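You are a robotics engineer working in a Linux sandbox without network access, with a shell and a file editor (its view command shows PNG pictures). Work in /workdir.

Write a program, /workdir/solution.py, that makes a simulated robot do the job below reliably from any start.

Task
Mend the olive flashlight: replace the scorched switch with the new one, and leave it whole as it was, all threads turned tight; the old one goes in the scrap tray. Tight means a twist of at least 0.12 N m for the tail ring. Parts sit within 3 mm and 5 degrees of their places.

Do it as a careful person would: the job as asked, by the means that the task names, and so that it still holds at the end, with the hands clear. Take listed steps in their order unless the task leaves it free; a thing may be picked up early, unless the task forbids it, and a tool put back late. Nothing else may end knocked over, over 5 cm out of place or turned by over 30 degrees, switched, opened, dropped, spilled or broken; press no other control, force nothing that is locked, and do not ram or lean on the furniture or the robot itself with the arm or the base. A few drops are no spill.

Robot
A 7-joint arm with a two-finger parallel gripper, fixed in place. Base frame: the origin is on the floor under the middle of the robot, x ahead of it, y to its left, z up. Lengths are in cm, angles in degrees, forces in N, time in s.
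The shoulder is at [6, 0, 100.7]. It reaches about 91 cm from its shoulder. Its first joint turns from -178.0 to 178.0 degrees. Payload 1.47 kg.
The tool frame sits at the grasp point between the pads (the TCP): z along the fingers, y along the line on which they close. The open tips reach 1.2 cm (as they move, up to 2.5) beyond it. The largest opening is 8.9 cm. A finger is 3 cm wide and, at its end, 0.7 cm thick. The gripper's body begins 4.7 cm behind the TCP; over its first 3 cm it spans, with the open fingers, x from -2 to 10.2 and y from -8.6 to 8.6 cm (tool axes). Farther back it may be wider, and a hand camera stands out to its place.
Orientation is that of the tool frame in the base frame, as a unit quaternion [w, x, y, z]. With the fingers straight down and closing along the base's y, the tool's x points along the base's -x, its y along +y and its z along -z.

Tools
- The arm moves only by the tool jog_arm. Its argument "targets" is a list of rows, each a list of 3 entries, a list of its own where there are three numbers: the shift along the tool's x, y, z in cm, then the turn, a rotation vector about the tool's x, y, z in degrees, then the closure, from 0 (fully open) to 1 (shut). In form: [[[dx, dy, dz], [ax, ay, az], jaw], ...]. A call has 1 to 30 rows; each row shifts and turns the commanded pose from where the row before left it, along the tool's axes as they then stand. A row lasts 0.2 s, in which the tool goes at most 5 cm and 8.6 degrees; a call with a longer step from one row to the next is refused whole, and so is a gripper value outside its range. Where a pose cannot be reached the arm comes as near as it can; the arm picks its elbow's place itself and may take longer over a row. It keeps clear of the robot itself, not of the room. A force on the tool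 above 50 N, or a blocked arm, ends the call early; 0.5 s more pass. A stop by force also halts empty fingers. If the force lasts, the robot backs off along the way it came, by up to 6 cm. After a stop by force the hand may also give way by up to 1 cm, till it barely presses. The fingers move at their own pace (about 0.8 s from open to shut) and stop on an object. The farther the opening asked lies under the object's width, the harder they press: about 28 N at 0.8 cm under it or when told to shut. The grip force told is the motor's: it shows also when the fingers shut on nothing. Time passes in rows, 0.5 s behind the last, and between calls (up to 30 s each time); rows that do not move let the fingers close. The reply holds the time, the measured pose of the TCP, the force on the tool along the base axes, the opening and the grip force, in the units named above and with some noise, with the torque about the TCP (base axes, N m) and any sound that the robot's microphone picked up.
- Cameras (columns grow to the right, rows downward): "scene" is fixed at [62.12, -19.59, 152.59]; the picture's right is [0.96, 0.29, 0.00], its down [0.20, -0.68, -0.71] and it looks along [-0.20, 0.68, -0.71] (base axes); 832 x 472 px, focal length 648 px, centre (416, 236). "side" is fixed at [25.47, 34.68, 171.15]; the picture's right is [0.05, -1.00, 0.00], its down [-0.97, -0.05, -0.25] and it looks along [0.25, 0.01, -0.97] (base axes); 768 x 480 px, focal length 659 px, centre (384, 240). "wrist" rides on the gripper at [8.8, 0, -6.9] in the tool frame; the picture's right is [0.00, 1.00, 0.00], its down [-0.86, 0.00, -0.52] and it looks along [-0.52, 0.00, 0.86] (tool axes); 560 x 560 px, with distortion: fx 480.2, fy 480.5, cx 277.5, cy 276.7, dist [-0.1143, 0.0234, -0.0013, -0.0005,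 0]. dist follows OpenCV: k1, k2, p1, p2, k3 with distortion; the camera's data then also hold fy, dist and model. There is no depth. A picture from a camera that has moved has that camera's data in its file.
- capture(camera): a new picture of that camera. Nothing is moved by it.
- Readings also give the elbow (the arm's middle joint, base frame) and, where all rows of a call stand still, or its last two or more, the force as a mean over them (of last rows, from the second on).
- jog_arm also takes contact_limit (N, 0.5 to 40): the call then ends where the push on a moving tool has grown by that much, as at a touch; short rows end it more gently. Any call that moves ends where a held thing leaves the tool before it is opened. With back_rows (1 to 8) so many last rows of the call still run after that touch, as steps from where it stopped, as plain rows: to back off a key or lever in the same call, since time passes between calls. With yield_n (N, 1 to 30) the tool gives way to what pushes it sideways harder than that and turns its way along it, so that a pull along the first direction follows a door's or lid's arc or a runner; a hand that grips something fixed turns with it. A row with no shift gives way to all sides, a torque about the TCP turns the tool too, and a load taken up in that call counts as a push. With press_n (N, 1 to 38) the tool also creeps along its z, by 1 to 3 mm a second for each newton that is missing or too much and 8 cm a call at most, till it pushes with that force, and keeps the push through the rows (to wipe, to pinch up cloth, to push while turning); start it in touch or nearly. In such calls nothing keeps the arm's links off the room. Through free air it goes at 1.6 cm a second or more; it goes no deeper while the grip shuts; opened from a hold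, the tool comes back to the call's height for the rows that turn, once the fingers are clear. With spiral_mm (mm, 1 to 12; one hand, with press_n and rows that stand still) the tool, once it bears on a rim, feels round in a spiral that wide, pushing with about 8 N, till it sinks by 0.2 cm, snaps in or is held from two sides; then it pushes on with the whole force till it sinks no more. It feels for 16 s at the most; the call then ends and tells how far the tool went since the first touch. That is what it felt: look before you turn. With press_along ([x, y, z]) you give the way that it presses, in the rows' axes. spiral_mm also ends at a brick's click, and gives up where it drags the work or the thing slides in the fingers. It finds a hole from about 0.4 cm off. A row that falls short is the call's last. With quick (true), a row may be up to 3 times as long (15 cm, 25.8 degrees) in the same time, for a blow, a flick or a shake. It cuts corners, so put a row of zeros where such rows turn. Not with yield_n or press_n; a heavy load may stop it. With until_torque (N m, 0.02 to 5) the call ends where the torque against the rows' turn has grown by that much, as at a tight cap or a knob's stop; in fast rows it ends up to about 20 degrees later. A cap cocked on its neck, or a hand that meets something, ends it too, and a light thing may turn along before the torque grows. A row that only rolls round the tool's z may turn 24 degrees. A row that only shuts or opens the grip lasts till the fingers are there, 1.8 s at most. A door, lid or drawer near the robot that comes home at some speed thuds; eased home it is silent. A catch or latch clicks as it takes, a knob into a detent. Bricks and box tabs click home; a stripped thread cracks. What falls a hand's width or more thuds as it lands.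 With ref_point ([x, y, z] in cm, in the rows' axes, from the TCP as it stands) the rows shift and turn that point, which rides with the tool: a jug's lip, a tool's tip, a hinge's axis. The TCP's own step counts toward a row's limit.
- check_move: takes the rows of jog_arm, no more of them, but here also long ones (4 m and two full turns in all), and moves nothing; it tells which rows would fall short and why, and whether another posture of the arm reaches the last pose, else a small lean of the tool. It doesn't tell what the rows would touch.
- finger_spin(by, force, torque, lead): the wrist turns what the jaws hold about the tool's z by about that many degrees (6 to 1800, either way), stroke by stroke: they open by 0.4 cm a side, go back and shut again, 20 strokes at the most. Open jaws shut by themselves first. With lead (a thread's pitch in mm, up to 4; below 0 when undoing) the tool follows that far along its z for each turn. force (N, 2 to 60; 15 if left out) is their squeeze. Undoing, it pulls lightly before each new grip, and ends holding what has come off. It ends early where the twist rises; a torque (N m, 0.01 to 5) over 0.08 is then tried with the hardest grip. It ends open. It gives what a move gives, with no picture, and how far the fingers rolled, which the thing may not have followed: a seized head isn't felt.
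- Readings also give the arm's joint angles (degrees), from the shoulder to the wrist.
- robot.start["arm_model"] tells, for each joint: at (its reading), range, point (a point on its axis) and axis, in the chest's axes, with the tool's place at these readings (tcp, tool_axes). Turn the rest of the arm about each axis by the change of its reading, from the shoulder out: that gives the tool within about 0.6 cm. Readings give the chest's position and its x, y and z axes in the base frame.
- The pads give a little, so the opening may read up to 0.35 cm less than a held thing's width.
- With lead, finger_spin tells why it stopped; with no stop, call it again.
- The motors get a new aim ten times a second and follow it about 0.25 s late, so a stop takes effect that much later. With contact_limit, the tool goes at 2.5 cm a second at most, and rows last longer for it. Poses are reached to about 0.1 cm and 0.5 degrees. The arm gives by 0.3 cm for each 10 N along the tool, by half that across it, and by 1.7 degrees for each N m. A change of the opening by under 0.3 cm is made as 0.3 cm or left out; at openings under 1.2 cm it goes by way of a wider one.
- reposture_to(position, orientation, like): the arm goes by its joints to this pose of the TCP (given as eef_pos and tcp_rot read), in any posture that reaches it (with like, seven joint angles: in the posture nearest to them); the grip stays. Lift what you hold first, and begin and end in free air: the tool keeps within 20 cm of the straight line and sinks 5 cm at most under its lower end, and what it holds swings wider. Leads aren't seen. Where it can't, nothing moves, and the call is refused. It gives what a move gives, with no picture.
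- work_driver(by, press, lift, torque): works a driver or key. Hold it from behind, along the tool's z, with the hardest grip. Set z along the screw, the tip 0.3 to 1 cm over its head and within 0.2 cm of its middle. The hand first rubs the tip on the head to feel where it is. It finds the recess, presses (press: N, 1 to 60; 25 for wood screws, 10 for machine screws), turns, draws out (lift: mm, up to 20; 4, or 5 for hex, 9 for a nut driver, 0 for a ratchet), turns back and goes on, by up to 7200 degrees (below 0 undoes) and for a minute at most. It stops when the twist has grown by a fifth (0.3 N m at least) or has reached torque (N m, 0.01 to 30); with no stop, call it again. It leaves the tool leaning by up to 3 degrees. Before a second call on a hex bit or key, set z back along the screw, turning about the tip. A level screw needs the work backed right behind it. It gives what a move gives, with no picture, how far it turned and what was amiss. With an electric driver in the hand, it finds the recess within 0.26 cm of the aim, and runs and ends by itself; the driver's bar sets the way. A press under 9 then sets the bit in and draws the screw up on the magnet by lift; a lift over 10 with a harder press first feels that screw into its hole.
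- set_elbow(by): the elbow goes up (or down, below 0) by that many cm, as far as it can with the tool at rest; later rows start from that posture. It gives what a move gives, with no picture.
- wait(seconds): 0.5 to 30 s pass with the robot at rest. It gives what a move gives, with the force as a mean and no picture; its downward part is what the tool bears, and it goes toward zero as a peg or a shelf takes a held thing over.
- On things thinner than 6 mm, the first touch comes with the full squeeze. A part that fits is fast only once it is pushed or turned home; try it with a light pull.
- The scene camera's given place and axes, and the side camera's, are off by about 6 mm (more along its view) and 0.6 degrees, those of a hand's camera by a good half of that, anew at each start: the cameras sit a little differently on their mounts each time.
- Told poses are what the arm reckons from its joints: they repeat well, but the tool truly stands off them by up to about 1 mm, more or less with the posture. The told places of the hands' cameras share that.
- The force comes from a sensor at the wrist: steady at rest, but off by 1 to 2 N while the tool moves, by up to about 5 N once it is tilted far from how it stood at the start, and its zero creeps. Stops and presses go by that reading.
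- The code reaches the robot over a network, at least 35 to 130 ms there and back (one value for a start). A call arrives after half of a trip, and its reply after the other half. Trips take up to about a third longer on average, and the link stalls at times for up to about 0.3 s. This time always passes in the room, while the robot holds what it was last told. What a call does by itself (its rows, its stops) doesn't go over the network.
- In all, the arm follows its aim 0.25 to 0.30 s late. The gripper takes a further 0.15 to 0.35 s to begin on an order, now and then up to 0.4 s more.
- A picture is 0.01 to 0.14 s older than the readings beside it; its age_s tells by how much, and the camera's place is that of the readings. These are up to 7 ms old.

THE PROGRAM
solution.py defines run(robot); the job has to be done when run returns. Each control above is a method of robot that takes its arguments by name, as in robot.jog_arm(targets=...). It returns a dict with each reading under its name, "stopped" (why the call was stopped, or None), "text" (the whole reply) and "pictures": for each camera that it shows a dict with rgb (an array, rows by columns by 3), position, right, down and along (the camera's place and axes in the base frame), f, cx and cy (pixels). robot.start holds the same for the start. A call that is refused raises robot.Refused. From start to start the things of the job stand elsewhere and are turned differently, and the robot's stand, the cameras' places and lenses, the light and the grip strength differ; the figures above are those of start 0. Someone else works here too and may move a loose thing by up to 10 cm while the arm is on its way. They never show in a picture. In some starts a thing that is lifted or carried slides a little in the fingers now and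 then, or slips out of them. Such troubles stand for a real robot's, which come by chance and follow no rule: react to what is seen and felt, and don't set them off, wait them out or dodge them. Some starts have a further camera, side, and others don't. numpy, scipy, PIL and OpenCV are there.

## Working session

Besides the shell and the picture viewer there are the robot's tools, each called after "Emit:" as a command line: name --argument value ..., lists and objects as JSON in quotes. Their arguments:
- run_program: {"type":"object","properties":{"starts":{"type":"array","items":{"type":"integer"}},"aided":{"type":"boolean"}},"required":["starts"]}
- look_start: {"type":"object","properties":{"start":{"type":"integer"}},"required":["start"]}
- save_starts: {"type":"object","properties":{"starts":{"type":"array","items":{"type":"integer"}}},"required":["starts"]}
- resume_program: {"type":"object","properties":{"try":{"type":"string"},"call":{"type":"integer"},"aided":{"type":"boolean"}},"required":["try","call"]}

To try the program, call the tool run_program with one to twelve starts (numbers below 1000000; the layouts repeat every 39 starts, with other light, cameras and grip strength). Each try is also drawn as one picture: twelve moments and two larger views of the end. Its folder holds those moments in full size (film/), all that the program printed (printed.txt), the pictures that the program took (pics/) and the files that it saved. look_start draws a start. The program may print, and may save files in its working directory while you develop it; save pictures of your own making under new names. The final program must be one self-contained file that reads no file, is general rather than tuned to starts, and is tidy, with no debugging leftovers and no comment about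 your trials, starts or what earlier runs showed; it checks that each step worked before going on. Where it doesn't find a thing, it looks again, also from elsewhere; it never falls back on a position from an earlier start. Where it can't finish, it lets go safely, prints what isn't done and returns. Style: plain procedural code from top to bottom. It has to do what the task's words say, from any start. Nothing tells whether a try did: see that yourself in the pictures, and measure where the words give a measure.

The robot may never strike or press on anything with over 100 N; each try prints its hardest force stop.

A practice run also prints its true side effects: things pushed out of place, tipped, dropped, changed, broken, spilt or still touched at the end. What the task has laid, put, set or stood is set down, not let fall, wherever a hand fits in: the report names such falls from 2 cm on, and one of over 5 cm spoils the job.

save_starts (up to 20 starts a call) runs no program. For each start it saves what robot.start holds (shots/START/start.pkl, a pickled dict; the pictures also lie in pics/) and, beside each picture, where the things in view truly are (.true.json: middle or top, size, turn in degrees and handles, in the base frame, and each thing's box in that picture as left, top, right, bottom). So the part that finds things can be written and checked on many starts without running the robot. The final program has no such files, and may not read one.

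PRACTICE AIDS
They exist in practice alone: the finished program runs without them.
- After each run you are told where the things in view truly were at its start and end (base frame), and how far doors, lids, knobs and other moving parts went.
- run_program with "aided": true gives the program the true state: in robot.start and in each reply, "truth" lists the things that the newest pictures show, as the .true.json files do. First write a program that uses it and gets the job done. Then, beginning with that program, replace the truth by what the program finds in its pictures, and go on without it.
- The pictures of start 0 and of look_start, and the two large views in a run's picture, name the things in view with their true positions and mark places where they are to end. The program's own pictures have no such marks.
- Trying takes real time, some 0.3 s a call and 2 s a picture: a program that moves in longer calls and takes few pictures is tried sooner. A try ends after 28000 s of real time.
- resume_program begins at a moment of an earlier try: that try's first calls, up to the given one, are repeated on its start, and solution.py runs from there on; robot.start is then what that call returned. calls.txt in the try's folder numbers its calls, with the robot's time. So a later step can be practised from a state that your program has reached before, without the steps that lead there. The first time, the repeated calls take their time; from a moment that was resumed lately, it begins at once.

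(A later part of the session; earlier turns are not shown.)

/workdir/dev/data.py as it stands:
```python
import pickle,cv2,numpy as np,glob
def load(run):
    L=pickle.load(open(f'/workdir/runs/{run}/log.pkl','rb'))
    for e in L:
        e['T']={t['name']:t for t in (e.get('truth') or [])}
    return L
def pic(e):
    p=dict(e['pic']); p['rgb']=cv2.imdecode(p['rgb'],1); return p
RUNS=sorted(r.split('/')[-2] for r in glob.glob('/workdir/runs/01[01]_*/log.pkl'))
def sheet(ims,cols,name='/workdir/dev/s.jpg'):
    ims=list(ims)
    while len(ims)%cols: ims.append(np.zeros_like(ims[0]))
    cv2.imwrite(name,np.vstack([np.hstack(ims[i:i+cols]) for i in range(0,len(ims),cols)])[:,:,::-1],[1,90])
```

```bash
cd /workdir && cat src/p4.py
```

```text
# ---------------------------------------------------------------- choosing poses

def hand_points(opening):
    """Points that fill the hand, in the tool's axes."""
    gap, (x, _, z) = opening / 2, state.wrist_eye
    boxes = [((-1.5, gap, 1.1), (1.5, gap + 0.75, 2.5)), ((-1.5, gap, -1), (1.5, gap + 1.5, 1.1)),
             ((-1.7, gap, -4), (1.7, gap + 3.2, -1)), ((-2, 0, -9), (2, gap + 4.4, -4)),
             ((-4, 0, -22), (4.4, 5.2, -4.5)), ((-5.8, 0, -12.3), (-4, 2.2, -7.7)), ((4, 0, z - 2.8), (x + 2.5, 2.3, z + 2.2))]
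    half = np.concatenate([np.stack(np.meshgrid(*(np.linspace(a, b, int((b - a) / 1.4) + 2) for a, b in zip(*box))),
                                    -1).reshape(-1, 3) for box in boxes])
    return np.concatenate([half, half * (1, -1, 1)])


def widened(heights, margin):
    return cv2.dilate(heights.astype(np.float32), disc(margin))


def cheapest(options, opening, loose=False, back=0.0):
    """The best of some (cost, place, axes, ...) options that the arm reaches, also from back cm behind.

    Nearness to things, a far roll of the wrist and the roll of a failed try all add to the cost.
    """
    heights = np.maximum(state.heights, np.where(loose, state.floor + 2.2, 0))
    maps = [widened(heights, margin) for margin in (0.25, 0.75, 1.5, 3)]
    hand, ranked = hand_points(opening), []
    for cost, place, axes, *rest in options:
        points = place + np.concatenate([hand, hand - (0, 0, back)]) @ axes.T
        cells, wrist = cells_of(points), roll_for(place, axes)
        depths = np.array([(layer[cells] - points[:, 2]).max() for layer in maps])
        cost += np.clip(depths, 0, 1.5) @ (12, 2, 1, 0.5) + abs(wrist - state.reply["joint angles"][6]) / 250
        cost += 3 * sum(abs(axes[:, 1] @ side) > 0.8 for side in state.tried)
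        if depths[0] < 2.5:
            ranked.append((cost, place, axes, *rest))
    for _, place, axes, *rest in sorted(ranked, key=lambda option: option[0]):
        behind = place - back * axes[:, 2]
        postures = [joints_for(point, axes) for point in (place, aloft(place), aloft(behind))]
        if all(joints is not None for joints in postures):
            links = arm_at(postures[0])[0]
            links = np.concatenate([np.linspace(links[i], links[i + 1], 12) for i in (3, 5)])
            if (links[:, 2] - 7 > maps[-1][cells_of(links)]).all():
                return place, axes, *rest
    raise Mishap("the hand finds no room or reach")


def lowest_finger_corner(tips, axes, opening):
    return tips[2] - 1.5 * abs(axes[2, 0]) - (opening / 2 + 0.75) * abs(axes[2, 1])


def grasp_pose(body, side, skew):
    """The pose that closes on a part along side, turned about it by skew degrees off the part's axis.

    Returns its place and axes, and how far the hand has to hold back to keep off the ground.
    """
    shape, foot, axis = body
    side = unit(side - axis * (side @ axis))
    way = turn(side * np.radians(skew)) @ -axis
    axes = np.column_stack([np.cross(side, way), side, way])
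    tips = foot + axis * GRIPS[shape][0]
    if skew:
        low, high, *_ = max(SHAPES[shape], key=lambda piece: piece[2])
        tips = foot + axis * (low + high) / 2 + axes @ (0.8 * axes[2, 0], 0, 0.6)
    ground = middle_of(body)[2] - depth_below_middle(shape, axis)
    short = max(0, ground + 0.15 - lowest_finger_corner(tips, axes, opening_for(shape, skew))) / max(-way[2], 0.1)
    return tips - way * (short + tip_reach(GRIPS[shape][2] + 0.7)), axes, short


def opening_for(shape, skew):
    return max(GRIPS[shape][1], 3.8) if skew else GRIPS[shape][1]


def grasp_options(body):
    """Grasps along a part's axis, and skewed ones after which it can be stood up elsewhere."""
    tilt, options = degrees_between(body[2], UP), []
    level = unit(np.cross(UP, body[2])) if 2 < tilt < 178 else frame_of(body[2])[:, 0]
    for angle in range(0, 360, 15):
        side = turn(body[2] * np.radians(angle)) @ level
        for skew in range(-180, 180, 10) if abs(side[2]) < 0.15 else (0,):
            place, axes, short = grasp_pose(body, side, skew)
            lean = degrees_between(axes[:, 2], -UP)
            if lean < 58 and axes[2, 0] > -0.62 and short < (0.8 if skew else 0.3):
                still_tilted = max(skew - 55, -skew - 30, 0)
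                options.append((8 * bool(skew) + 0.08 * still_tilted + 0.03 * lean + 2 * short + 3 * abs(side[2]), place, axes, skew))
    return options


def set_down_options(spot, upright):
    """Poses that put the held part on a spot, as nearly upright as they can if that is asked for."""
    shape, _, axis = state.held
    ideal, options = np.degrees(np.arctan2(axis[0], -axis[2])) * upright, []
    for lean in {*range(-35, 61, 5), float(np.clip(ideal, -35, 60))}:
        for azimuth in range(0, 360, 15):
            axes = pointing(-UP, azimuth) @ turn((0, np.radians(lean), 0))
            place = spot + UP * depth_below_middle(shape, axes @ axis) - axes @ middle_of(state.held)
            place[2] += max(0, spot[2] - lowest_finger_corner(place + 2.5 * axes[:, 2], axes, 0))
            options.append((0.08 * abs(lean - ideal) + upright * 0.3 * min(abs(lean - ideal), 12), place, axes))
    return options


def free_spot(pic):
    """The roomiest spot on the mat, or else on the bench between mat, fixture and tray."""
    radius = max(piece[2] for piece in SHAPES[state.held[0]])
    things = state.mat | state.plate | state.tray
    bench = cv2.fillConvexPoly(np.zeros(things.shape, np.uint8), cv2.convexHull(cv2.findNonZero(things.astype(np.uint8))), 1)
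    seen = labels_at(without_flashlight(pic), map_points(MAT_HEIGHT)) != NOTHING
    room = np.minimum(depth_in(~loose_things(pic, held_body())), depth_in(seen) + 1.5)
    merit = (np.minimum(room, 4.2) + 0.08 * np.minimum(distance_from(state.neck), 15) + 1.2 * state.mat
             - 0.5 * np.maximum(distance_from(state.shoulder) - 67, 0))
    level = np.maximum(depth_in(state.mat), depth_in((bench > 0) & ~things & (state.clutter == 0))) > radius + 0.9
    if not (level & (room > radius + 0.5)).any():
        raise Trouble("there is no free spot to set a part down")
    return on_floor(map_points(0)[np.unravel_index(np.where(level, merit, -np.inf).argmax(), merit.shape)])


# ---------------------------------------------------------------- looking

def picture(camera="wrist"):
    """A new picture, taken once the arm has come to rest."""
    note(state.robot.wait(seconds=0.5))
    shot = state.robot.capture(camera=camera)["pictures"][camera]
    pic = read_picture(shot, state.casts[camera])
    if camera == "wrist":
        pic = blanked(remounted(pic, state.mount), *finger_solids(*pose(), state.reply["opening"]))
    return pic


def look_at(point, height=0.0, roll_by=0):
    """A wrist picture of a point from above, with a free line of sight and the wrist rolled by about roll_by."""
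    options, screens = [], widened(state.heights, 1.5)
    for pull in range(0, 36, 4):
        inward = np.sign(45 - np.hypot(*(point - state.shoulder)[:2])) * heading(bearing(point))
        place = aloft((*(point + pull * inward)[:2], height))
        for azimuth in range(0, 360, 20):
            axes = pointing(unit(point - place), azimuth)
            sight = np.linspace(point, place + axes @ state.wrist_eye, 30)[4:]
            change = abs(roll_for(place, axes) - state.reply["joint angles"][6])
            cost = pull / 4 + abs(change - roll_by) / 40 + 4 * (screens[cells_of(sight)] > sight[:, 2]).any()
            options.append((cost, place, axes))
    travel(*cheapest(options, state.opening))
    return picture()


def look_at_stack(wrist=None):
    """A wrist picture from straight over the flashlight, with the last joint at about the given angle."""
    wrist = np.clip(state.reply["joint angles"][6], -150, 150) if wrist is None else wrist
    travel(aloft(state.neck), pointing(-UP, bearing(state.neck) - wrist))
    return picture()


def lay_out_map(neck):
    state.neck, state.corner = neck, neck - (CELL * CELLS / 2, CELL * CELLS / 2, NECK_HEIGHT)
    state.mat = state.tray = state.plate = np.zeros((CELLS, CELLS), bool)
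    state.clutter = np.zeros((CELLS, CELLS))
    draw_map()


def find_flashlight(pics):
    """Finds the tail in the given pictures, or else by looking around, and then from two sides with the wrist."""
    height = pose()[0][2]
    sightings = [s for s in map(spot_tail, pics) if s]
    for azimuth in (0, 40, -40, 80, -80):
        if not sightings:
            state.neck = np.array([*(state.shoulder + 48 * heading(azimuth))[:2], height - 8.5])
            travel(aloft(state.neck), pointing(-UP, azimuth + 150))
            sightings = [s for s in map(spot_tail, map(picture, state.casts)) if s]
    near = []
    for _ in range(5):
        if sightings and len(near) < 2:
            lay_out_map(meeting_point(sightings + near) - 2.9 * UP)
            near += [s for s in [spot_tail(look_at(state.neck, height - 4, 120 if near else 0))] if s]
    if len(near) < 2:
        raise Trouble("the olive flashlight was not found")
    lay_out_map(meeting_point(near) - 2.9 * UP)


def touch_ring():
    """The height of the ring's top, felt with a finger tip on either side of the button."""
    grip(2.3)
    over = state.neck + UP * (2.5 + tip_reach(2.3))
    settle(over + 2.4 * UP, pointing(-UP, bearing(state.neck) - state.reply["joint angles"][6]))
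    touched = feel(over - 2.4 * UP, 3)
    height = pose()[0][2] - tip_reach(2.3)
    rise()
    if not touched:
        raise Mishap("the ring's top was not felt")
    return height


def measure_flashlight():
    """Fixes the flashlight's place and the wrist camera's mounting from three sides and a touch."""
    side = np.sign(state.reply["joint angles"][6] + 1e-3)
    pics = [look_at_stack(wrist) for wrist in (120 * side, 0, -120 * side)]
    sightings = [s for s in map(spot_tail, pics) if s]
    if len(sightings) < 2:
        raise Mishap("the flashlight is not under the hand")
    spans, mount = WIDE_SPANS, (0.35, 0.35, 0.5, 0.006, 0.006, 0.006)
    tail, support, _ = fit_outline(pics, ("tail", meeting_point(sightings) - 2.9 * UP, UP),
                                   (0.5, 0.5, 0.7, 1e-3, 1e-3, *mount), spans=spans)
    if support < 0.4:
        raise Mishap("the tail's outline does not fit")
    state.neck = tail[1]
    state.neck[2] = touch_ring() - 2.5
    tail, support, change = fit_outline(pics, ("tail", state.neck, UP), (0.3, 0.3, 1e-3, 1e-3, 1e-3, *mount), spans=spans)
    if support < 0.4:
        raise Mishap("the tail's outline does not fit")
    state.mount = state.mount + change
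    lay_out_map(tail[1])
    return [remounted(pic, change) for pic in pics]


def survey(pics):
    """Maps fixture, mat, tray and clutter from high over the flashlight."""
    grip(WIDEST)
    state.views = list(pics)
    for wrist in np.sign(state.reply["joint angles"][6] + 1e-3) * np.array([135, 45, -45, -135]):
        place = state.neck + 19 * UP - heading(bearing(state.neck)) * max(0, distance_from(state.shoulder)[cells_of(state.neck)] - 60)
        travel(place, pointing(-UP, bearing(place) - wrist))
        state.views.append(picture())
    state.plate, _ = find_rectangle(state.views, WHITE, PLATE_HEIGHT, PLATE_SIDES, within=7)
    state.mat, _ = find_rectangle(state.views, BLUE, MAT_HEIGHT, MAT_SIDES)
    state.tray, _ = find_rectangle(state.views, RED, TRAY_RIM, TRAY_SIDES)
    state.views += [picture(camera) for camera in state.casts if camera != "wrist"]
    state.clutter = carve_clutter(state.views)
    draw_map()
    if not (state.mat.any() and state.tray.any()):
        raise Mishap("the mat or the scrap tray was not found")
    score, body = best_of(find_part(pic, "new switch") for pic in state.views[3:7])
    state.last_seen["new switch"] = middle_of(body) if body else map_points(0)[state.mat].mean(0)


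def find_tray():
    """Looks at the tray until all of it shows under the hand; returns the picture and the middle of its floor."""
    for attempt in range(5):
        middle = map_points(TRAY_FLOOR)[state.tray].mean(0)
        pic = look_at(middle, state.neck[2] + 12, 90 * (attempt > 1))
        cells, miss = find_rectangle([pic], RED, TRAY_RIM, TRAY_SIDES, within=45)
        if cells.any():
            state.tray = cells
            draw_map()
            if miss < 1.8:
                return pic, map_points(TRAY_FLOOR)[cells].mean(0)
    raise Mishap("the scrap tray was not found")


def locate(shape):
    """Finds a loose part: where it was last seen, then in wider looks. Returns a picture of it and its body."""
    first = on_floor(state.last_seen.get(shape, state.neck))
    around = sorted((on_floor(state.neck + 19 * heading(azimuth)) for azimuth in range(0, 360, 60)),
                    key=lambda point: np.linalg.norm(point - first))
    looks = [(first, 0, 0), (first, 17, 120), (first, 17, 120)] + [(point, 19, 60) for point in around]
    for point, height, roll_by in looks:
        try:
            pic = look_at(point, state.neck[2] + height, roll_by)
            if height:
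                state.views.append(pic)
                state.clutter = carve_clutter(state.views)
                draw_map()
            score, body = find_part(pic, shape)
            doubtful = score < 0.62
            if score > FOUND[shape] - 0.07 and (doubtful or height or np.linalg.norm(body[1] - point) > 5):
                pic = look_at(on_floor(middle_of(body)), 0, 70 * doubtful)
                score, body = find_part(pic, shape)
        except Mishap:
            continue
        if score > FOUND[shape]:
            state.last_seen[shape] = middle_of(body)
            return pic, body
    raise Trouble(f"the {shape} was not found")


def top_of_stack(shapes):
    """A picture of the flashlight and the body on top of it: one of the shapes, or else the empty neck.

    The part that was handled last may also lie askew.
    """
    def in_seat(shape):
        return judged([pic], (shape, state.neck + UP * SEATS[shape], UP), (0.12, 0.12, 0.1, 0.05, 0.05))

    for wrist in (None, 100, -100, 0):
        pic, last = look_at_stack(wrist), state.handled
        score, body = best_of(map(in_seat, shapes))
        if last in shapes and (body[0] != last or score < 0.6):
            askew = [best_pose(pic, last, state.neck + UP * (SEATS[last] + over), {15, 30, *RESTS[last]}, 0.4)
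                     for over in (0.3, 1.0)]
            score, body = best_of([(score + 0.03, body), *askew])
        if score < 0.48:
            score, body = in_seat("neck")
        if score >= 0.48:
            return pic, body
    raise Mishap("what lies on top of the flashlight is unclear")


def is_seated(body):
    offset = body[1] - state.neck - UP * SEATS[body[0]]
    return np.hypot(*offset[:2]) < 0.28 and abs(offset[2]) < 0.22 and degrees_between(body[2], UP) < 5
```

```bash
cd /workdir && cat src/p5.py; cat dev/debug.py dev/chaos.py dev/restore.py
```

```text
# ---------------------------------------------------------------- handling parts

def held_body():
    place, axes = pose()
    shape, foot, axis = state.held
    return shape, place + axes @ foot, axes @ axis


def hold(body):
    """Closes the fingers on a body and notes where it sits in them."""
    shape, foot, axis = body
    if not GRIPS[shape][2] + 0.15 < grip(GRIPS[shape][2]) < 2 * max(piece[2] for piece in SHAPES[shape]) + 0.35:
        raise Mishap(f"the fingers missed the {shape}")
    place, axes = pose()
    state.held = shape, (foot - place) @ axes * (1, 0, 1), unit(axis @ axes * (1, 0, 1))


def release():
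    shape, foot, axis = held_body()
    state.last_seen[shape], state.held = foot, None
    grip(max(state.reply["opening"] + 1.3, GRIPS[shape][1]))
    place, axes = pose()
    move(place - 3 * axes[:, 2], step=1.5)


def foot_in_hand(pic):
    """Where the held part shows across the tool's axis, whether or not it has slid down between the fingers."""
    place, axes = pose()
    own = SimpleNamespace(**{**vars(pic), "eye": (pic.eye - place) @ axes, "axes": axes.T @ pic.axes})
    shape, foot, axis = state.held
    fits = [fit_outline([own], (shape, foot + slide * UP, axis), (0.06, 0.08, 0.15, 0.015, 0.015), spans=FINE_SPANS)
            for slide in (0, 0.25, 0.5, 0.75)]
    (_, seen, _), support, _ = max(fits, key=lambda fit: fit[1])
    return foot + np.clip(seen - foot, -0.12, 0.12) * (1, 1, 0) * (0.8 if support > 0.3 else 0)


def take(pic, body):
    """Picks up a part that was seen in a picture. Tells whether it is held along its axis, ready to be put in."""
    shape = body[0]
    state.last_seen[shape] = middle_of(body)
    stacked = body[1][2] > state.neck[2] - 1
    body = steadied(pic, body, stacked)
    _, axes, skew = cheapest(grasp_options(body), opening_for(shape, body[2][2] < 0.7), loose_things(pic, body), back=4.0)
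    grip(opening_for(shape, skew))
    travel(grasp_pose(body, axes[:, 1], skew)[0] - 4.0 * axes[:, 2], axes)
    state.tried.append(axes[:, 1])
    near = picture()
    score, closer = judged([near], body, (0.25, 0.25, 0.08, 0.08, 0.08))
    if score < 0.44 or np.linalg.norm(middle_of(closer) - middle_of(body)) > 0.6:
        raise Mishap(f"the {shape} is not where it was seen")
    body = steadied(near, closer, stacked)
    place, axes, _ = grasp_pose(body, axes[:, 1], skew)
    settle(place - 2.6 * axes[:, 2], axes)
    if not (move(place, axes, step=0.3, contact_limit=4) and settle(place, axes)) and np.linalg.norm(pose()[0] - place) > 0.25:
        raise Mishap(f"something is in the fingers' way at the {shape}")
    hold(body)
    state.tried.clear()
    move(place + 3.2 * (-axes[:, 2] if stacked and not skew else UP), step=0.8)
    return not skew


def steadied(pic, body, stacked):
    """A body that seems to stand upright on its seat or the floor, refitted as doing exactly so."""
    shape, foot, axis = body
    if shape == "spacer" and axis[2] < 0:
        foot, axis = foot + axis * 1.2, -axis
    ground = state.neck[2] + SEATS[shape] if stacked else on_floor(foot)[2] - SHAPES[shape][0][0] / 2
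    if degrees_between(axis, UP) > 6 or abs(foot[2] - ground) > 0.25:
        return shape, foot, axis
    return fit_outline([pic], (shape, np.array([*foot[:2], ground]), UP), (0.2, 0.2, 0.02, 1e-3, 1e-3))[0]


def set_down(pic, spot, upright):
    """Lowers the held part on to a spot until it touches, and lets go."""
    loose = loose_things(pic, held_body())
    place, axes = cheapest(set_down_options(spot, upright), state.reply["opening"] + 1.3, loose, back=3.0)
    travel(place + 2.2 * UP, axes)
    if not move(place + 1.0 * UP, step=0.3, contact_limit=3) or feel(place - 0.8 * UP, 2):
        return release()
    raise Mishap("nothing was felt under the part")


def park():
    pic = look_at(map_points(MAT_HEIGHT)[state.mat].mean(0))
    set_down(pic, free_spot(pic), upright=True)


def bin_held():
    set_down(*find_tray(), upright=False)
    state.binned = True


def put_in(under):
    """Lowers the held part into its seat on the part under it, and tries again where it catches on a rim.

    The part may have slid down between the fingers, so it can touch a little early and still be home.
    """
    shape, _, axis = state.held
    clear = SEATS[under] + length_of(under) + 0.8 - SEATS[shape]
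    for nudge in (0, 0, 0, 0.06, -0.06, 0):
        pic = look_at_stack(-60 if shape == "tail ring" else None)
        base, support, _ = fit_outline([pic], (under, state.neck + UP * SEATS[under], UP),
                                       (0.15, 0.15, 0.02, 0.01, 0.01), [held_body()])
        if support < 0.35:
            break
        foot, axes = foot_in_hand(pic), turn(np.cross(pose()[1] @ axis, UP)) @ pose()[1]
        aim = (base[1] + state.neck) / 2 if shape == "tail ring" else base[1]
        place = np.array([*aim[:2], state.neck[2] + SEATS[shape]]) - axes @ (foot + (nudge, 0, 0))
        settle(place + clear * UP, axes)
        if any(feel(place + over * UP, 2.5) for over in (1.1, 0.6, -0.5)) and pose()[0][2] - place[2] < 0.62:
            return
        move(place + (clear + 0.5) * UP, step=1)
    raise Mishap(f"the {shape} did not go into its seat")


def free_hand():
    """Sets down what is held, opens the fingers and backs away."""
    for _ in range(3):
        try:
            if state.held:
                park()
        except Mishap as mishap:
            print(mishap)
    if state.held:
        feel(on_floor(pose()[0]) + 2 * UP, 2)
        release()
    if state.reply["opening"] < 5:
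        grip(max(state.reply["opening"] + 1, 3.6))
    place, axes = pose()
    if place[2] < aloft(place)[2] - 3:
        move(place - 2.5 * axes[:, 2], step=1.5)
    rise()


def persist(step, tries):
    """Repeats a step until it tells that its aim is reached; tells whether it was."""
    state.tried.clear()
    for _ in range(tries):
        try:
            if step():
                return True
        except (Mishap, Trouble, state.robot.Refused) as error:
            print(error)
            free_hand()
            if isinstance(error, Trouble):
                break
            note(state.robot.wait(seconds=2))
    return False


# ---------------------------------------------------------------- the steps of the job

def get_bearings():
    find_flashlight([picture(camera) for camera in state.casts])
    survey(measure_flashlight())
    return True


def unscrew_ring():
    """Turns the ring off stroke by stroke, until a light pull no longer lifts the flashlight with it."""
    grip(GRIPS["tail ring"][1])
    score, tail = judged([look_at_stack(145)], ("tail", state.neck, UP), (0.2, 0.2, 0.3, 0.01, 0.01))
    if score < 0.45:
        raise Mishap("the tail does not show where it was")
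    ring = ("tail ring", np.array([*state.neck[:2], max(state.neck[2], tail[1][2] - 0.1)]), UP)
    place, axes, _ = grasp_pose(ring, pose()[1][:, 1], 0)
    if not settle(place, axes):
        raise Mishap("the fingers did not get round the ring")
    for stroke in range(8):
        empty = load()
        if grip(GRIPS["tail ring"][2]) < 3.2 or not roll(-300, PITCH * 300 / 360):
            raise Mishap("the ring did not turn")
        place[2] = pose()[0][2]
        if stroke >= 3:
            move(place + 0.7 * UP, step=0.3)
            if load() > empty - 1.5:
                hold(("tail ring", pose()[0] - UP * (GRIPS["tail ring"][0] + tip_reach(3.6)), UP))
                state.unscrewed = True
                move(place + 4 * UP, step=0.8)
                park()
                return True
            move(place, step=0.3)
        grip(GRIPS["tail ring"][1])
        roll(300)
        settle(place, axes)
    raise Trouble("the tail ring does not come off")


def take_apart():
    """Takes the uppermost part off the flashlight; tells when its neck is empty."""
    if not state.unscrewed:
        unscrew_ring()
    pic, body = top_of_stack(("tail ring", "boot", "spacer", "old switch"))
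    if body[0] == "neck":
        state.neck[:2] = body[1][:2]
        return True
    state.handled = body[0]
    take(pic, body)
    if body[0] == "old switch":
        bin_held()
    else:
        park()
    return False


def scrap_old_switch():
    """Tells whether the old switch was set down in the tray and lies there, and else brings it there."""
    pic, _ = find_tray()
    score, body = find_part(pic, "old switch")
    if score < 0.62:
        pic, body = locate("old switch")
    if state.binned and depth_in(state.tray)[cells_of(middle_of(body))] > 1:
        return True
    state.binned = False
    take(pic, body)
    bin_held()
    return False


def screw_ring_on():
    """Turns the ring down until the twist is reached; tells whether it then sits as low as it did at first."""
    state.held, state.unscrewed, stopped = None, False, None
    for _ in range(5):
        stopped = note(state.robot.finger_spin(by=1800, force=20, torque=TORQUE, lead=10 * PITCH))["stopped"]
        if stopped:
            break
    grip(5.4)
    rise()
    look_at_stack(0)
    return "torque asked" in (stopped or "") and touch_ring() < state.neck[2] + 2.5 + 0.12


def put_together():
    """Puts the next part on the flashlight; tells when the ring is on and tight."""
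    order = ("neck", "new switch", "spacer", "boot", "tail ring")
    if not state.unscrewed:
        unscrew_ring()
    pic, body = top_of_stack(order[1:])
    shape = body[0]
    if shape == "neck" or shape != "tail ring" and is_seated(body):
        shape = order[order.index(shape) + 1]
        pic, body = locate(shape)
    state.handled = shape
    if not take(pic, body):
        park()
        return False
    put_in(order[order.index(shape) - 1])
    if shape == "tail ring":
        return screw_ring_on()
    release()
    return False


def run(robot):
    start = robot.start
    state.robot, state.reply, state.opening = robot, start, WIDEST
    state.held, state.handled, state.unscrewed, state.binned = None, "tail ring", False, False
    state.last_seen, state.tried, state.mount = {}, [], np.zeros(6)
    state.casts = {camera: colour_cast(shot["rgb"]) for camera, shot in start["pictures"].items()}
    state.wrist_eye = (np.array(start["pictures"]["wrist"]["position"]) - pose()[0]) @ pose()[1]
    read_arm_model(start)
    lay_out_map(pose()[0] - 8.5 * UP)
    if not (persist(get_bearings, 3) and persist(take_apart, 14)):
        print("not done: the old switch is not out, the new one is not in, and the flashlight may be open")
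        return
    persist(scrap_old_switch, 6)
    whole = persist(put_together, 24)
    scrapped = persist(scrap_old_switch, 4)
    print("the flashlight is whole, with the new switch" if whole else "not done: the flashlight is not back together")
    print("the old switch is in the scrap tray" if scrapped else "not done: the old switch is not in the scrap tray")


# ======== development logging
import builtins, pickle, functools, traceback
_f=open('log.txt','w'); np.set_printoptions(precision=2,suppress=True,linewidth=200); _n=[0]; _depth=[0]; _T={}; _pics=[]
def _fmt(x):
    if isinstance(x,SimpleNamespace): return f'pic{getattr(x,"n","")}'
    if isinstance(x,np.ndarray): return str(x) if x.size<=7 else (f'z{x[:,2]}y{x[:,1]}' if x.shape==(3,3) else 'arr')
    if isinstance(x,(tuple,list)): return '('+','.join(map(_fmt,x))+')' if len(x)<8 else 'list'
    if isinstance(x,float): return f'{x:.2f}'
    return getattr(x,'__name__',None) or str(x)[:60]
def _log(*a): builtins.print(' '*_depth[0],*a,file=_f,flush=True)
def print(*a):
    _log('PRINT',*a)
    if 'not done' in str(a[0]): builtins.print(state.reply['time_s'],*a)
def _wrap(name,enter=False):
    f=globals()[name]
    @functools.wraps(f)
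    def g(*a,**k):
        if enter: _log('>',name,*map(_fmt,a),'t',state.reply['time_s'],'call',_n[0]); _depth[0]+=1
        try: r=f(*a,**k)
        finally: _depth[0]-=enter
        if not enter: _log(name,*map(_fmt,a),'=',_fmt(r),*(('held',_fmt(state.held)) if name in('hold','check_hold') else ()),*(('at',pose()[0],state.reply['contact_force']) if name in('feel','settle') else ()))
        return r
    globals()[name]=g
for _k in 'find_flashlight measure_flashlight survey find_tray locate take park bin_held put_in free_hand unscrew_ring take_apart scrap_old_switch put_together screw_ring_on release'.split(): _wrap(_k,True)
for _k in 'touch_ring foot_in_hand settle find_part top_of_stack is_seated cheapest free_spot hold feel load find_rectangle steadied'.split(): _wrap(_k)
_fit=fit_outline
def fit_outline(*a,**k):
    import sys
    r=_fit(*a,**k); c=sys._getframe(1).f_code.co_name; c2=sys._getframe(2).f_code.co_name
    if c in('measure_flashlight','put_in'): _log('fit',c,_fmt(r))
    return r
_judged=judged
def judged(*a,**k):
    import sys
    r=_judged(*a,**k); c=sys._getframe(1).f_code.co_name
    if c in('take','unscrew_ring') or c=='in_seat' and r[0]>0.4: _log('judged',c,_fmt(r))
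    return r
_picture=picture
def picture(camera='wrist'):
    p=_picture(camera); p.n=len(_pics); shot=_last[0]['pictures'][camera]
    T={t['name']:t for t in _last[0].get('truth') or []}
    _pics.append(dict(cam=camera,shot={**shot,'rgb':cv2.imencode('.png',shot['rgb'])[1]},pose=pose(),opening=state.reply['opening'],T=T,mount=state.mount,cast=state.casts[camera],held=state.held,
        st={k:(np.packbits(v) if getattr(v,'dtype',0)==bool else v.astype('f2') if k=='clutter' else v.copy()) for k,v in vars(state).items() if k in('neck','corner','mat','tray','plate','clutter')}))
    _log(f'pic{p.n}',camera,pose()[0],'op',state.reply['opening'],*[f"|{n[-6:]} {t['centre']} {t['tilt']}" for n,t in T.items() if 'centre' in t and any(w in n for w in('switch','ring')) and 'solder' not in n and 'fan' not in n and np.hypot(*(np.array(t['centre'])-pose()[0])[:2])<6])
    return p
_last=[None]
class _Robot:
    def __init__(s,r): s.r=r; s.start=r.start; s.Refused=r.Refused
    def __getattr__(s,k):
        def f(**a):
            _n[0]+=1
            try: r=getattr(s.r,k)(**a)
            except s.r.Refused as e: _log('REFUSED',k,str(e)[:300]); raise
            _last[0]=r
            if k!='capture':
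                if r['stopped'] and 'changed by as much' not in r['stopped'] or k=='finger_spin': _log('STOP',k,r['time_s'],r['eef_pos'],r['stopped'],r.get('fingers rolled'),r['moment'])
                for l in r['text'].split('\n'):
                    if 'heard' in l: _log('SOUND',r['time_s'],l)
            return r
        return f
_run=run
def run(robot):
    try: _run(_Robot(robot))
    except Exception: _log(traceback.format_exc()); builtins.print(traceback.format_exc()[-600:])
    pickle.dump(_pics,open('pics.pkl','wb'))

# ======== development: let parts fall on purpose
import random
_travel=travel; _drops=[0]; _rng=[None]
def travel(place,axes):
    if _rng[0] is None: _rng[0]=random.Random(int(abs(state.neck[0]*1000+state.mount[0]*1e5)))
    R=_rng[0]
    if state.held and _drops[0]<DROPS and R.random()<0.2:
        _drops[0]+=1; p0=pose()[0]; mode=R.random()
        if mode<0.25: goal=p0+(aloft(p0)-p0)*R.random()
        else: rise(); p0=pose()[0]; goal=p0+(aloft(place)-p0)*R.random()
        n=int(np.linalg.norm(goal-p0)/2)+1; d=((goal-p0)/n@pose()[1]).tolist(); c=closure(); o=float(np.clip(1-(state.reply['opening']+0.8)/WIDEST,0,1))
        rows=[[d,[0,0,0],c if i<n-3 else o] for i in range(n)]+[[[0,0,0],[0,0,0],o]]*4
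        _log('CHAOS',state.held[0],'at',goal,'neck',state.neck)
        state.robot.jog_arm(targets=rows[-30:]); note(state.robot.jog_arm(targets=[[[0,0,0],[0,0,0],c]]))
    _travel(place,axes)
DROPS=2
_locate=locate
def locate(shape):
    n={'boot':'switch boot','spacer':'switch spacer','old switch':'scorched switch'}.get(shape,shape)
    try: return _locate(shape)
    finally:
        t=[p['T'][n] for p in _pics if n in p['T']][-1:]
        _log('TRUE',shape,*[(x['centre'],x['tilt']) for x in t])

def restore(robot,run_,i,start):
    """state as it was at picture i of an earlier debug run"""
    import glob
    e=pickle.load(open(glob.glob(f'/workdir/runs/{run_}*/pics.pkl')[0],'rb')); st=e[i]['st']
    s0=pickle.load(open(f'/workdir/shots/{start}/start.pkl','rb'))
    state.robot=_Robot(robot); state.reply=s0
    state.wrist_eye = (np.array(s0["pictures"]["wrist"]["position"]) - pose()[0]) @ pose()[1]
    read_arm_model(s0); state.reply=robot.start; state.opening=robot.start['opening']; _last[0]=robot.start
    state.held, state.handled, state.unscrewed = None, "tail ring", True; state.binned=False
    state.last_seen, state.tried, state.mount, state.views = {}, [], e[i]['mount'], []
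    state.casts={x['cam']:x['cast'] for x in e}
    state.neck=st['neck'].copy(); state.corner=st['corner'].copy()
    for k in('mat','tray','plate'): setattr(state,k,np.unpackbits(st[k])[:CELLS*CELLS].reshape(CELLS,CELLS)>0)
    state.clutter=st['clutter'].astype('f4'); draw_map()
    for x in e[:i+1]:
        if x['cam']=='wrist' and x['pose'][0][2]>104: state.views.append(remounted(read_picture({**x['shot'],'rgb':cv2.imdecode(x['shot']['rgb'],1)},x['cast']),x['mount']))
        for n,m in {'tail ring':'tail ring','switch boot':'boot','switch spacer':'spacer','new switch':'new switch','scorched switch':'old switch'}.items():
            if n in x['T']: state.last_seen[m]=np.array(x['T'][n]['centre'])
def truth(n):
    r=state.robot.capture(camera='wrist'); t=[t for t in r.get('truth') or [] if t['name']==n]
    return (np.array(t[0]['centre']),t[0]['tilt']) if t else (None,None)
def run(robot):
    try: experiment(robot)
    except Exception: _log(traceback.format_exc()); builtins.print(traceback.format_exc()[-600:])
    pickle.dump(_pics,open('pics.pkl','wb'))
```

```bash
cd /workdir && cp -r src src_bak_023 && cat dev/ed.py && ls dev/e*.py && cat dev/e5.py 2>/dev/null | head -40; ls runs | tail -30; ls shots | wc -l
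```

```text
def sub(f,a,b):
    f='/workdir/'+f; s=open(f).read(); assert s.count(a)==1,(f,a,s.count(a)); open(f,'w').write(s.replace(a,b))
def fn(f,name,new):
    """replace a top-level function"""
    import re
    f='/workdir/'+f; s=open(f).read(); a=s.index(f'def {name}(') if s.startswith(f'def {name}(') else s.index(f'\ndef {name}(')+1
    m=re.search(r'\n\n\n(?=\S)',s[a:]); b=a+m.start() if m else len(s.rstrip('\n'))
    open(f,'w').write(s[:a]+new.strip('\n')+s[b:] if new else s[:a]+s[b+3:])
dev/e1.py
dev/e2.py
dev/e3.py
dev/e4.py
dev/e5.py
dev/e6.py
dev/e7.py
dev/e8.py
dev/e9.py
dev/ed.py
def run(robot):
    S['jaw']=jawof(1.3)
    note(robot.wait(seconds=0.5))
    c=np.array([51.28,38.55,0])
    az=135; R=down(az)
    b=np.array([36,54,0])
    go(robot,b+[0,0,96],R); go(robot,b+[0,0,81],R); cap(robot); go(robot,b+[0,0,78.5],R,step=0.1,contact_limit=2); cap(robot)
    grip(robot,3.2); go(robot,b+[0,0,83],R); grip(robot,8.9); cap(robot)
    view(robot,b+[0,0,77],az,-30,6)
    go(robot,b+[0,0,97],R); go(robot,c+[0,0,97],R)
    view(robot,c+[0,0,89.5],az,31,3)
    go(robot,c+[0,0,96],R,jawof(3.4)); fine(robot,c+[0,0,89.1+2.5],R); cap(robot)
    grip(robot,2.0); 
    go(robot,c+[0,0,95],R,step=0.5); cap(robot)
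    b=np.array([38,60,0])
    go(robot,b+[0,0,96],R); go(robot,b+[0,0,80.5],R); go(robot,b+[0,0,78.5],R,step=0.1,contact_limit=2)
    grip(robot,3.4); go(robot,b+[0,0,83],R); cap(robot)
    go(robot,b+[0,0,97],R,0.0); go(robot,c+[0,0,97],R)
    view(robot,c+[0,0,89.5],az,31,3); view(robot,c+[0,0,89.5],az,-25,3)
    go(robot,c+[0,0,96],R,jawof(2.6)); fine(robot,c+[0,0,89.05+2.5],R); cap(robot)
    grip(robot,1.0); 
    go(robot,c+[0,0,95],R,step=0.5); cap(robot)
    view(robot,c+[0,0,89],az,25,6)
019_start19
019_start20
019_start22
019_start5
019_start7
019_start8
020_start101
020_start102
020_start104
020_start107
020_start108
020_start110
020_start111
020_start84
020_start87
020_start88
020_start93
020_start96
021_start87
022_start87
023_start112
023_start113
023_start115
023_start118
023_start119
023_start120
023_start121
023_start122
023_start123
023_start124
39
```

```bash
cd /workdir && cat dev/sum.py dev/lib.py; grep -n "CHAOS\|> locate\|TRUE\|> take\b\|cheapest list 3.8\|PRINT\|> park" runs/023_start120/log.txt | cut -c1-200 | head -70
```

```text
import sys,glob,re
for d in sorted(glob.glob(f'/workdir/runs/{sys.argv[1]}*/log.txt'),key=lambda s:int(re.search(r'start(\d+)',s)[1])):
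    L=open(d).read().split('\n'); ins=[]
    for l in L:
        if '> put_in' in l: ins.append(0)
        if 'fit put_in' in l: ins[-1]+=1
    sc=lambda k:[float(re.search(r'\((\d\.\d+)',l)[1]) for l in L if k in l]
    fp=[float(re.search(r'= \((\d\.\d+)',l)[1]) for l in L[[i for i,l in enumerate(L) if 'take_apart' in l][0] if any('take_apart' in l for l in L) else 0:] if 'find_part' in l]
    print(d.split('/')[-2],'ins',ins,'cal',[re.search(r'\),(0\.\d+)',l)[1] for l in L if 'fit measure' in l][-1:],'take',min(sc('judged take'),default=0),'find',[x for x in fp if x<0.62],'ring',[l.split()[-1] for l in L if 'touch_ring' in l],'rect',[l.split(',')[-1][:-1] for l in L if 'find_rectangle' in l])
    for l in L:
        if 'PRINT' in l and 'slipped' not in l and 'is whole' not in l and 'is in the scrap' not in l or 'STOP' in l and 'finger_spin' not in l and 'left the tool' not in l or 'CHAOS' in l or 'TRUE' in l and not l.endswith(', 0)') or 'REFUSED' in l or 'Error' in l: print('     ',l.strip()[:130])
import sys; sys.path.insert(0,'/workdir/dev')
import pickle,glob,time,json
for f in sorted(glob.glob('/workdir/src/p[0-9].py')): exec(compile(open(f).read(),f,'exec'))
from data import load as load_run,RUNS,sheet
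import data
np.set_printoptions(precision=2,suppress=True,linewidth=170)
CAL=pickle.load(open('/workdir/dev/cal2.pkl','rb'))
PAL=np.array([(0,0,0),(255,0,255),(30,30,30),(200,170,120),(255,255,255),(60,160,0),(255,120,0),(200,0,0),(255,255,0),(0,90,255),(110,60,20)],'u1')
def getpic(e,cast,mount=None):
    s=data.pic(e); w='model' in s and s['rgb'].shape[0]==s['rgb'].shape[1]
    p=read_picture(s,cast); p.rgb=s['rgb']
    if w and mount is not None: p=remounted(p,mount)
    if w: p=blanked(p,*finger_solids(*e['pose'],e['opening']))
    return p
def draw(pic,bodies,rad=2.2,S=300,centre=None,lab=False):
    c=middle_of(bodies[0]) if centre is None else centre; u=project(pic,c); R=rad*pic.focal[0]/np.linalg.norm(c-pic.eye); k=S/(2*R)
    M=np.array([[k,0,S/2-k*u[0]],[0,k,S/2-k*u[1]]])
    im=cv2.warpAffine(PAL[pic.labels] if lab else pic.rgb,M,(S,S),flags=cv2.INTER_NEAREST if lab else cv2.INTER_CUBIC)
    for b in bodies:
        P,_=outline(b,pic,[o for o in bodies if o is not b])
        for u in project(pic,P)@M[:,:2].T+M[:,2]: cv2.circle(im,tuple((u*16).astype(int)),12,(0,255,255),-1,cv2.LINE_AA,4)
    return im
def text(im,t):
    im=np.ascontiguousarray(im); cv2.putText(im,t,(3,14),0,0.45,(0,0,0),3); cv2.putText(im,t,(3,14),0,0.45,(255,255,255),1); return im
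NAME={'tail ring':'tail ring','switch boot':'boot','switch spacer':'spacer','new switch':'new switch','scorched switch':'old switch'}
def setup(run):
    L=load_run(run); n=int(run.split('start')[1]); cast=colour_cast(data.pic(L[0])['rgb'])
    c=np.array(L[1]['T']['tail ring']['centre']); state.neck=np.array([c[0],c[1],87.9]); state.corner=state.neck-(45,45,NECK_HEIGHT)
    pics=[getpic(e,cast,CAL[run]) for e in L if e['tag'] in('survey','top','cal')]
    st=pickle.load(open(f'/workdir/shots/{n%39}/start.pkl','rb'))
    fixed=[read_picture(st['pictures'][k],colour_cast(st['pictures'][k]['rgb'])) for k in('scene',)]
    W=[without_flashlight(p) for p in pics]; F=[without_flashlight(p) for p in fixed]
    state.mat,m1=find_rectangle(W,BLUE,MAT_HEIGHT,MAT_SIDES); state.tray,m2=find_rectangle(W,RED,TRAY_RIM,TRAY_SIDES); state.plate,m3=find_rectangle(W,WHITE,PLATE_HEIGHT,PLATE_SIDES,7)
    state.clutter=carve_clutter(W+F); draw_map()
    return L,cast,(m1,m2,m3)
def mapim(extra=None):
    h=state.heights-state.corner[2]; im=cv2.applyColorMap((np.sqrt(h/18).clip(0,1)*255).astype('u1'),cv2.COLORMAP_JET)[...,::-1].copy()
    if extra is not None: im[extra]=255
    return im[::-1,::-1].copy()


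def lp(run):
    """load pics.pkl of a debug run"""
    d=sorted(glob.glob(f'/workdir/runs/{run}*/pics.pkl'),key=len)[0]
    return pickle.load(open(d,'rb'))
def gp(e):
    """rebuild picture + state from a pics.pkl entry"""
    s=dict(e['shot']); s['rgb']=cv2.imdecode(s['rgb'],1)
    p=read_picture(s,e['cast']); p.rgb=s['rgb']
    if e['cam']=='wrist': p=blanked(remounted(p,e['mount']),*finger_solids(*e['pose'],e['opening']))
    st=e['st']
    if 'mat' in st:
        state.neck=st['neck'].copy(); state.corner=st['corner'].copy()
        for k in('mat','tray','plate'): setattr(state,k,np.unpackbits(st[k])[:CELLS*CELLS].reshape(CELLS,CELLS)>0)
        state.clutter=st['clutter'].astype('f4'); draw_map()
    state.held=e['held']
    return p
46:   > park t 129.2 call 80
56:  > take pic16 (boot,[54.72 41.97 89.61],[-0.01  0.    1.  ]) t 147.8 call 94
65:  > park t 161.2 call 105
77:  > take pic19 (spacer,[54.69 41.95 88.61],[-0. -0.  1.]) t 178.1 call 118
86:  > park t 193.4 call 132
97:  > take pic22 (old switch,[54.71 41.91 87.86],[-0.01  0.01  1.  ]) t 211.0 call 146
128:  > locate new switch t 254.0 call 180
132:  TRUE new switch ([53.5, 62.0, 77.1], 33)
133:  > take pic28 (new switch,[53.19 61.31 76.18],[0.26 0.47 0.84]) t 256.8 call 183
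142:  > park t 278.7 call 197
147:   CHAOS new switch at [47.78 53.94 96.33] neck [54.76 41.95 87.84]
149: PRINT the new switch slipped from the fingers
155:  > locate new switch t 292.4 call 208
162:  TRUE new switch ([46.4, 54.5, 77.6], 133)
163:  > take pic33 (new switch,[46.68 54.94 78.43],[-0.29 -0.54 -0.79]) t 305.7 call 214
165:   cheapest list 3.80 arr = ([46.45 54.53 79.79],z[ 0.02  0.03 -1.  ]y[ 0.88 -0.48 -0.  ],-140)
172:  > park t 326.0 call 226
184:  > locate new switch t 348.9 call 241
191:  TRUE new switch ([45.5, 56.8, 77.6], 119)
192:  > take pic38 (new switch,[44.78 55.92 78.07],[ 0.54  0.69 -0.48]) t 360.5 call 247
194:   cheapest list 3.80 arr = ([45.14 56.38 79.64],z[ 0.01  0.02 -1.  ]y[ 0.79 -0.62  0.  ],120)
201:  > park t 380.4 call 261
212:  > locate new switch t 401.6 call 275
219:  TRUE new switch ([45.7, 57.0, 77.6], 119)
220:  > take pic43 (new switch,[45.45 55.98 78.06],[ 0.22  0.85 -0.47]) t 413.6 call 281
222:   cheapest list 3.80 arr = ([45.6  56.54 79.65],z[ 0.01  0.03 -1.  ]y[ 0.97 -0.24  0.  ],120)
229:  > park t 432.1 call 293
240:  > locate new switch t 452.7 call 307
247:  TRUE new switch ([46.8, 56.7, 77.6], 119)
248:  > take pic48 (new switch,[46.73 55.59 78.06],[ 0.01  0.88 -0.47]) t 465.3 call 313
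250:   cheapest list 3.80 arr = ([46.73 56.17 79.64],z[ 0.    0.03 -1.  ]y[ 1.   -0.01  0.  ],120)
257:  > park t 485.9 call 327
268:  > locate new switch t 508.1 call 341
275:  TRUE new switch ([47.7, 55.5, 77.6], 119)
276:  > take pic53 (new switch,[46.83 54.84 78.07],[ 0.76  0.44 -0.48]) t 520.6 call 347
278:   cheapest list 3.80 arr = ([47.17 55.03 79.64],z[ 0.17  0.1  -0.98]y[ 0.5  -0.87 -0.  ],130)
285:  > park t 540.7 call 359
296:  > locate new switch t 561.8 call 373
303:  TRUE new switch ([45.9, 56.8, 77.6], 119)
304:  > take pic58 (new switch,[45.66 55.7  78.07],[ 0.22  0.85 -0.48]) t 573.5 call 379
306:   cheapest list 3.80 arr = ([45.8  56.28 79.65],z[ 0.01  0.02 -1.  ]y[ 0.97 -0.25  0.  ],120)
313:  > park t 594.2 call 393
324:  > locate new switch t 614.5 call 407
328:  TRUE new switch ([45.9, 57.1, 77.6], 119)
329:  > take pic62 (new switch,[45.45 56.28 78.1 ],[ 0.43  0.74 -0.52]) t 618.3 call 410
331:   cheapest list 3.80 arr = ([45.66 56.65 79.65],z[ 0.07  0.13 -0.99]y[ 0.86 -0.5  -0.  ],130)
338:  > park t 639.8 call 424
349:  > locate new switch t 660.0 call 438
356:  TRUE new switch ([47.0, 56.9, 77.6], 119)
357:  > take pic67 (new switch,[47.35 55.88 78.07],[-0.39  0.79 -0.48]) t 673.5 call 444
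359:   cheapest list 3.80 arr = ([47.4  55.78 79.72],z[-0.23  0.47 -0.85]y[0.9  0.44 0.  ],150)
366:  > park t 693.0 call 458
368:   CHAOS new switch at [47.38 55.41 96.33] neck [54.76 41.95 87.84]
370: PRINT the new switch slipped from the fingers
376:  > locate new switch t 704.9 call 466
386:  TRUE new switch ([38.2, 63.0, 77.1], 0)
387:  > take pic72 (new switch,[38.08 62.79 76.04],[ 0.02 -0.    1.  ]) t 725.1 call 475
396:  > park t 742.6 call 489
407:  > locate new switch t 762.7 call 503
411:  TRUE new switch ([45.6, 56.4, 77.7], 0)
412:  > take pic76 (new switch,[45.58 56.18 76.64],[0.   0.01 1.  ]) t 766.5 call 506
435:  > locate spacer t 803.2 call 536
439:  TRUE spacer ([46.7, 47.8, 77.3], 0)
440:  > take pic80 (spacer,[46.62 47.6  76.57],[0.   0.01 1.  ]) t 805.4 call 539
463:  > locate boot t 843.6 call 569
467:  TRUE boot ([50.0, 51.6, 77.4], 0)
468:  > take pic84 (boot,[49.92 51.47 76.64],[-0.02  0.02  1.  ]) t 846.1 call 572
491:  > locate tail ring t 880.8 call 602
495:  TRUE tail ring ([43.2, 51.6, 77.9], 0)
496:  > take pic88 (tail ring,[43.19 51.47 76.62],[-0. -0.  1.]) t 883.1 call 605
```

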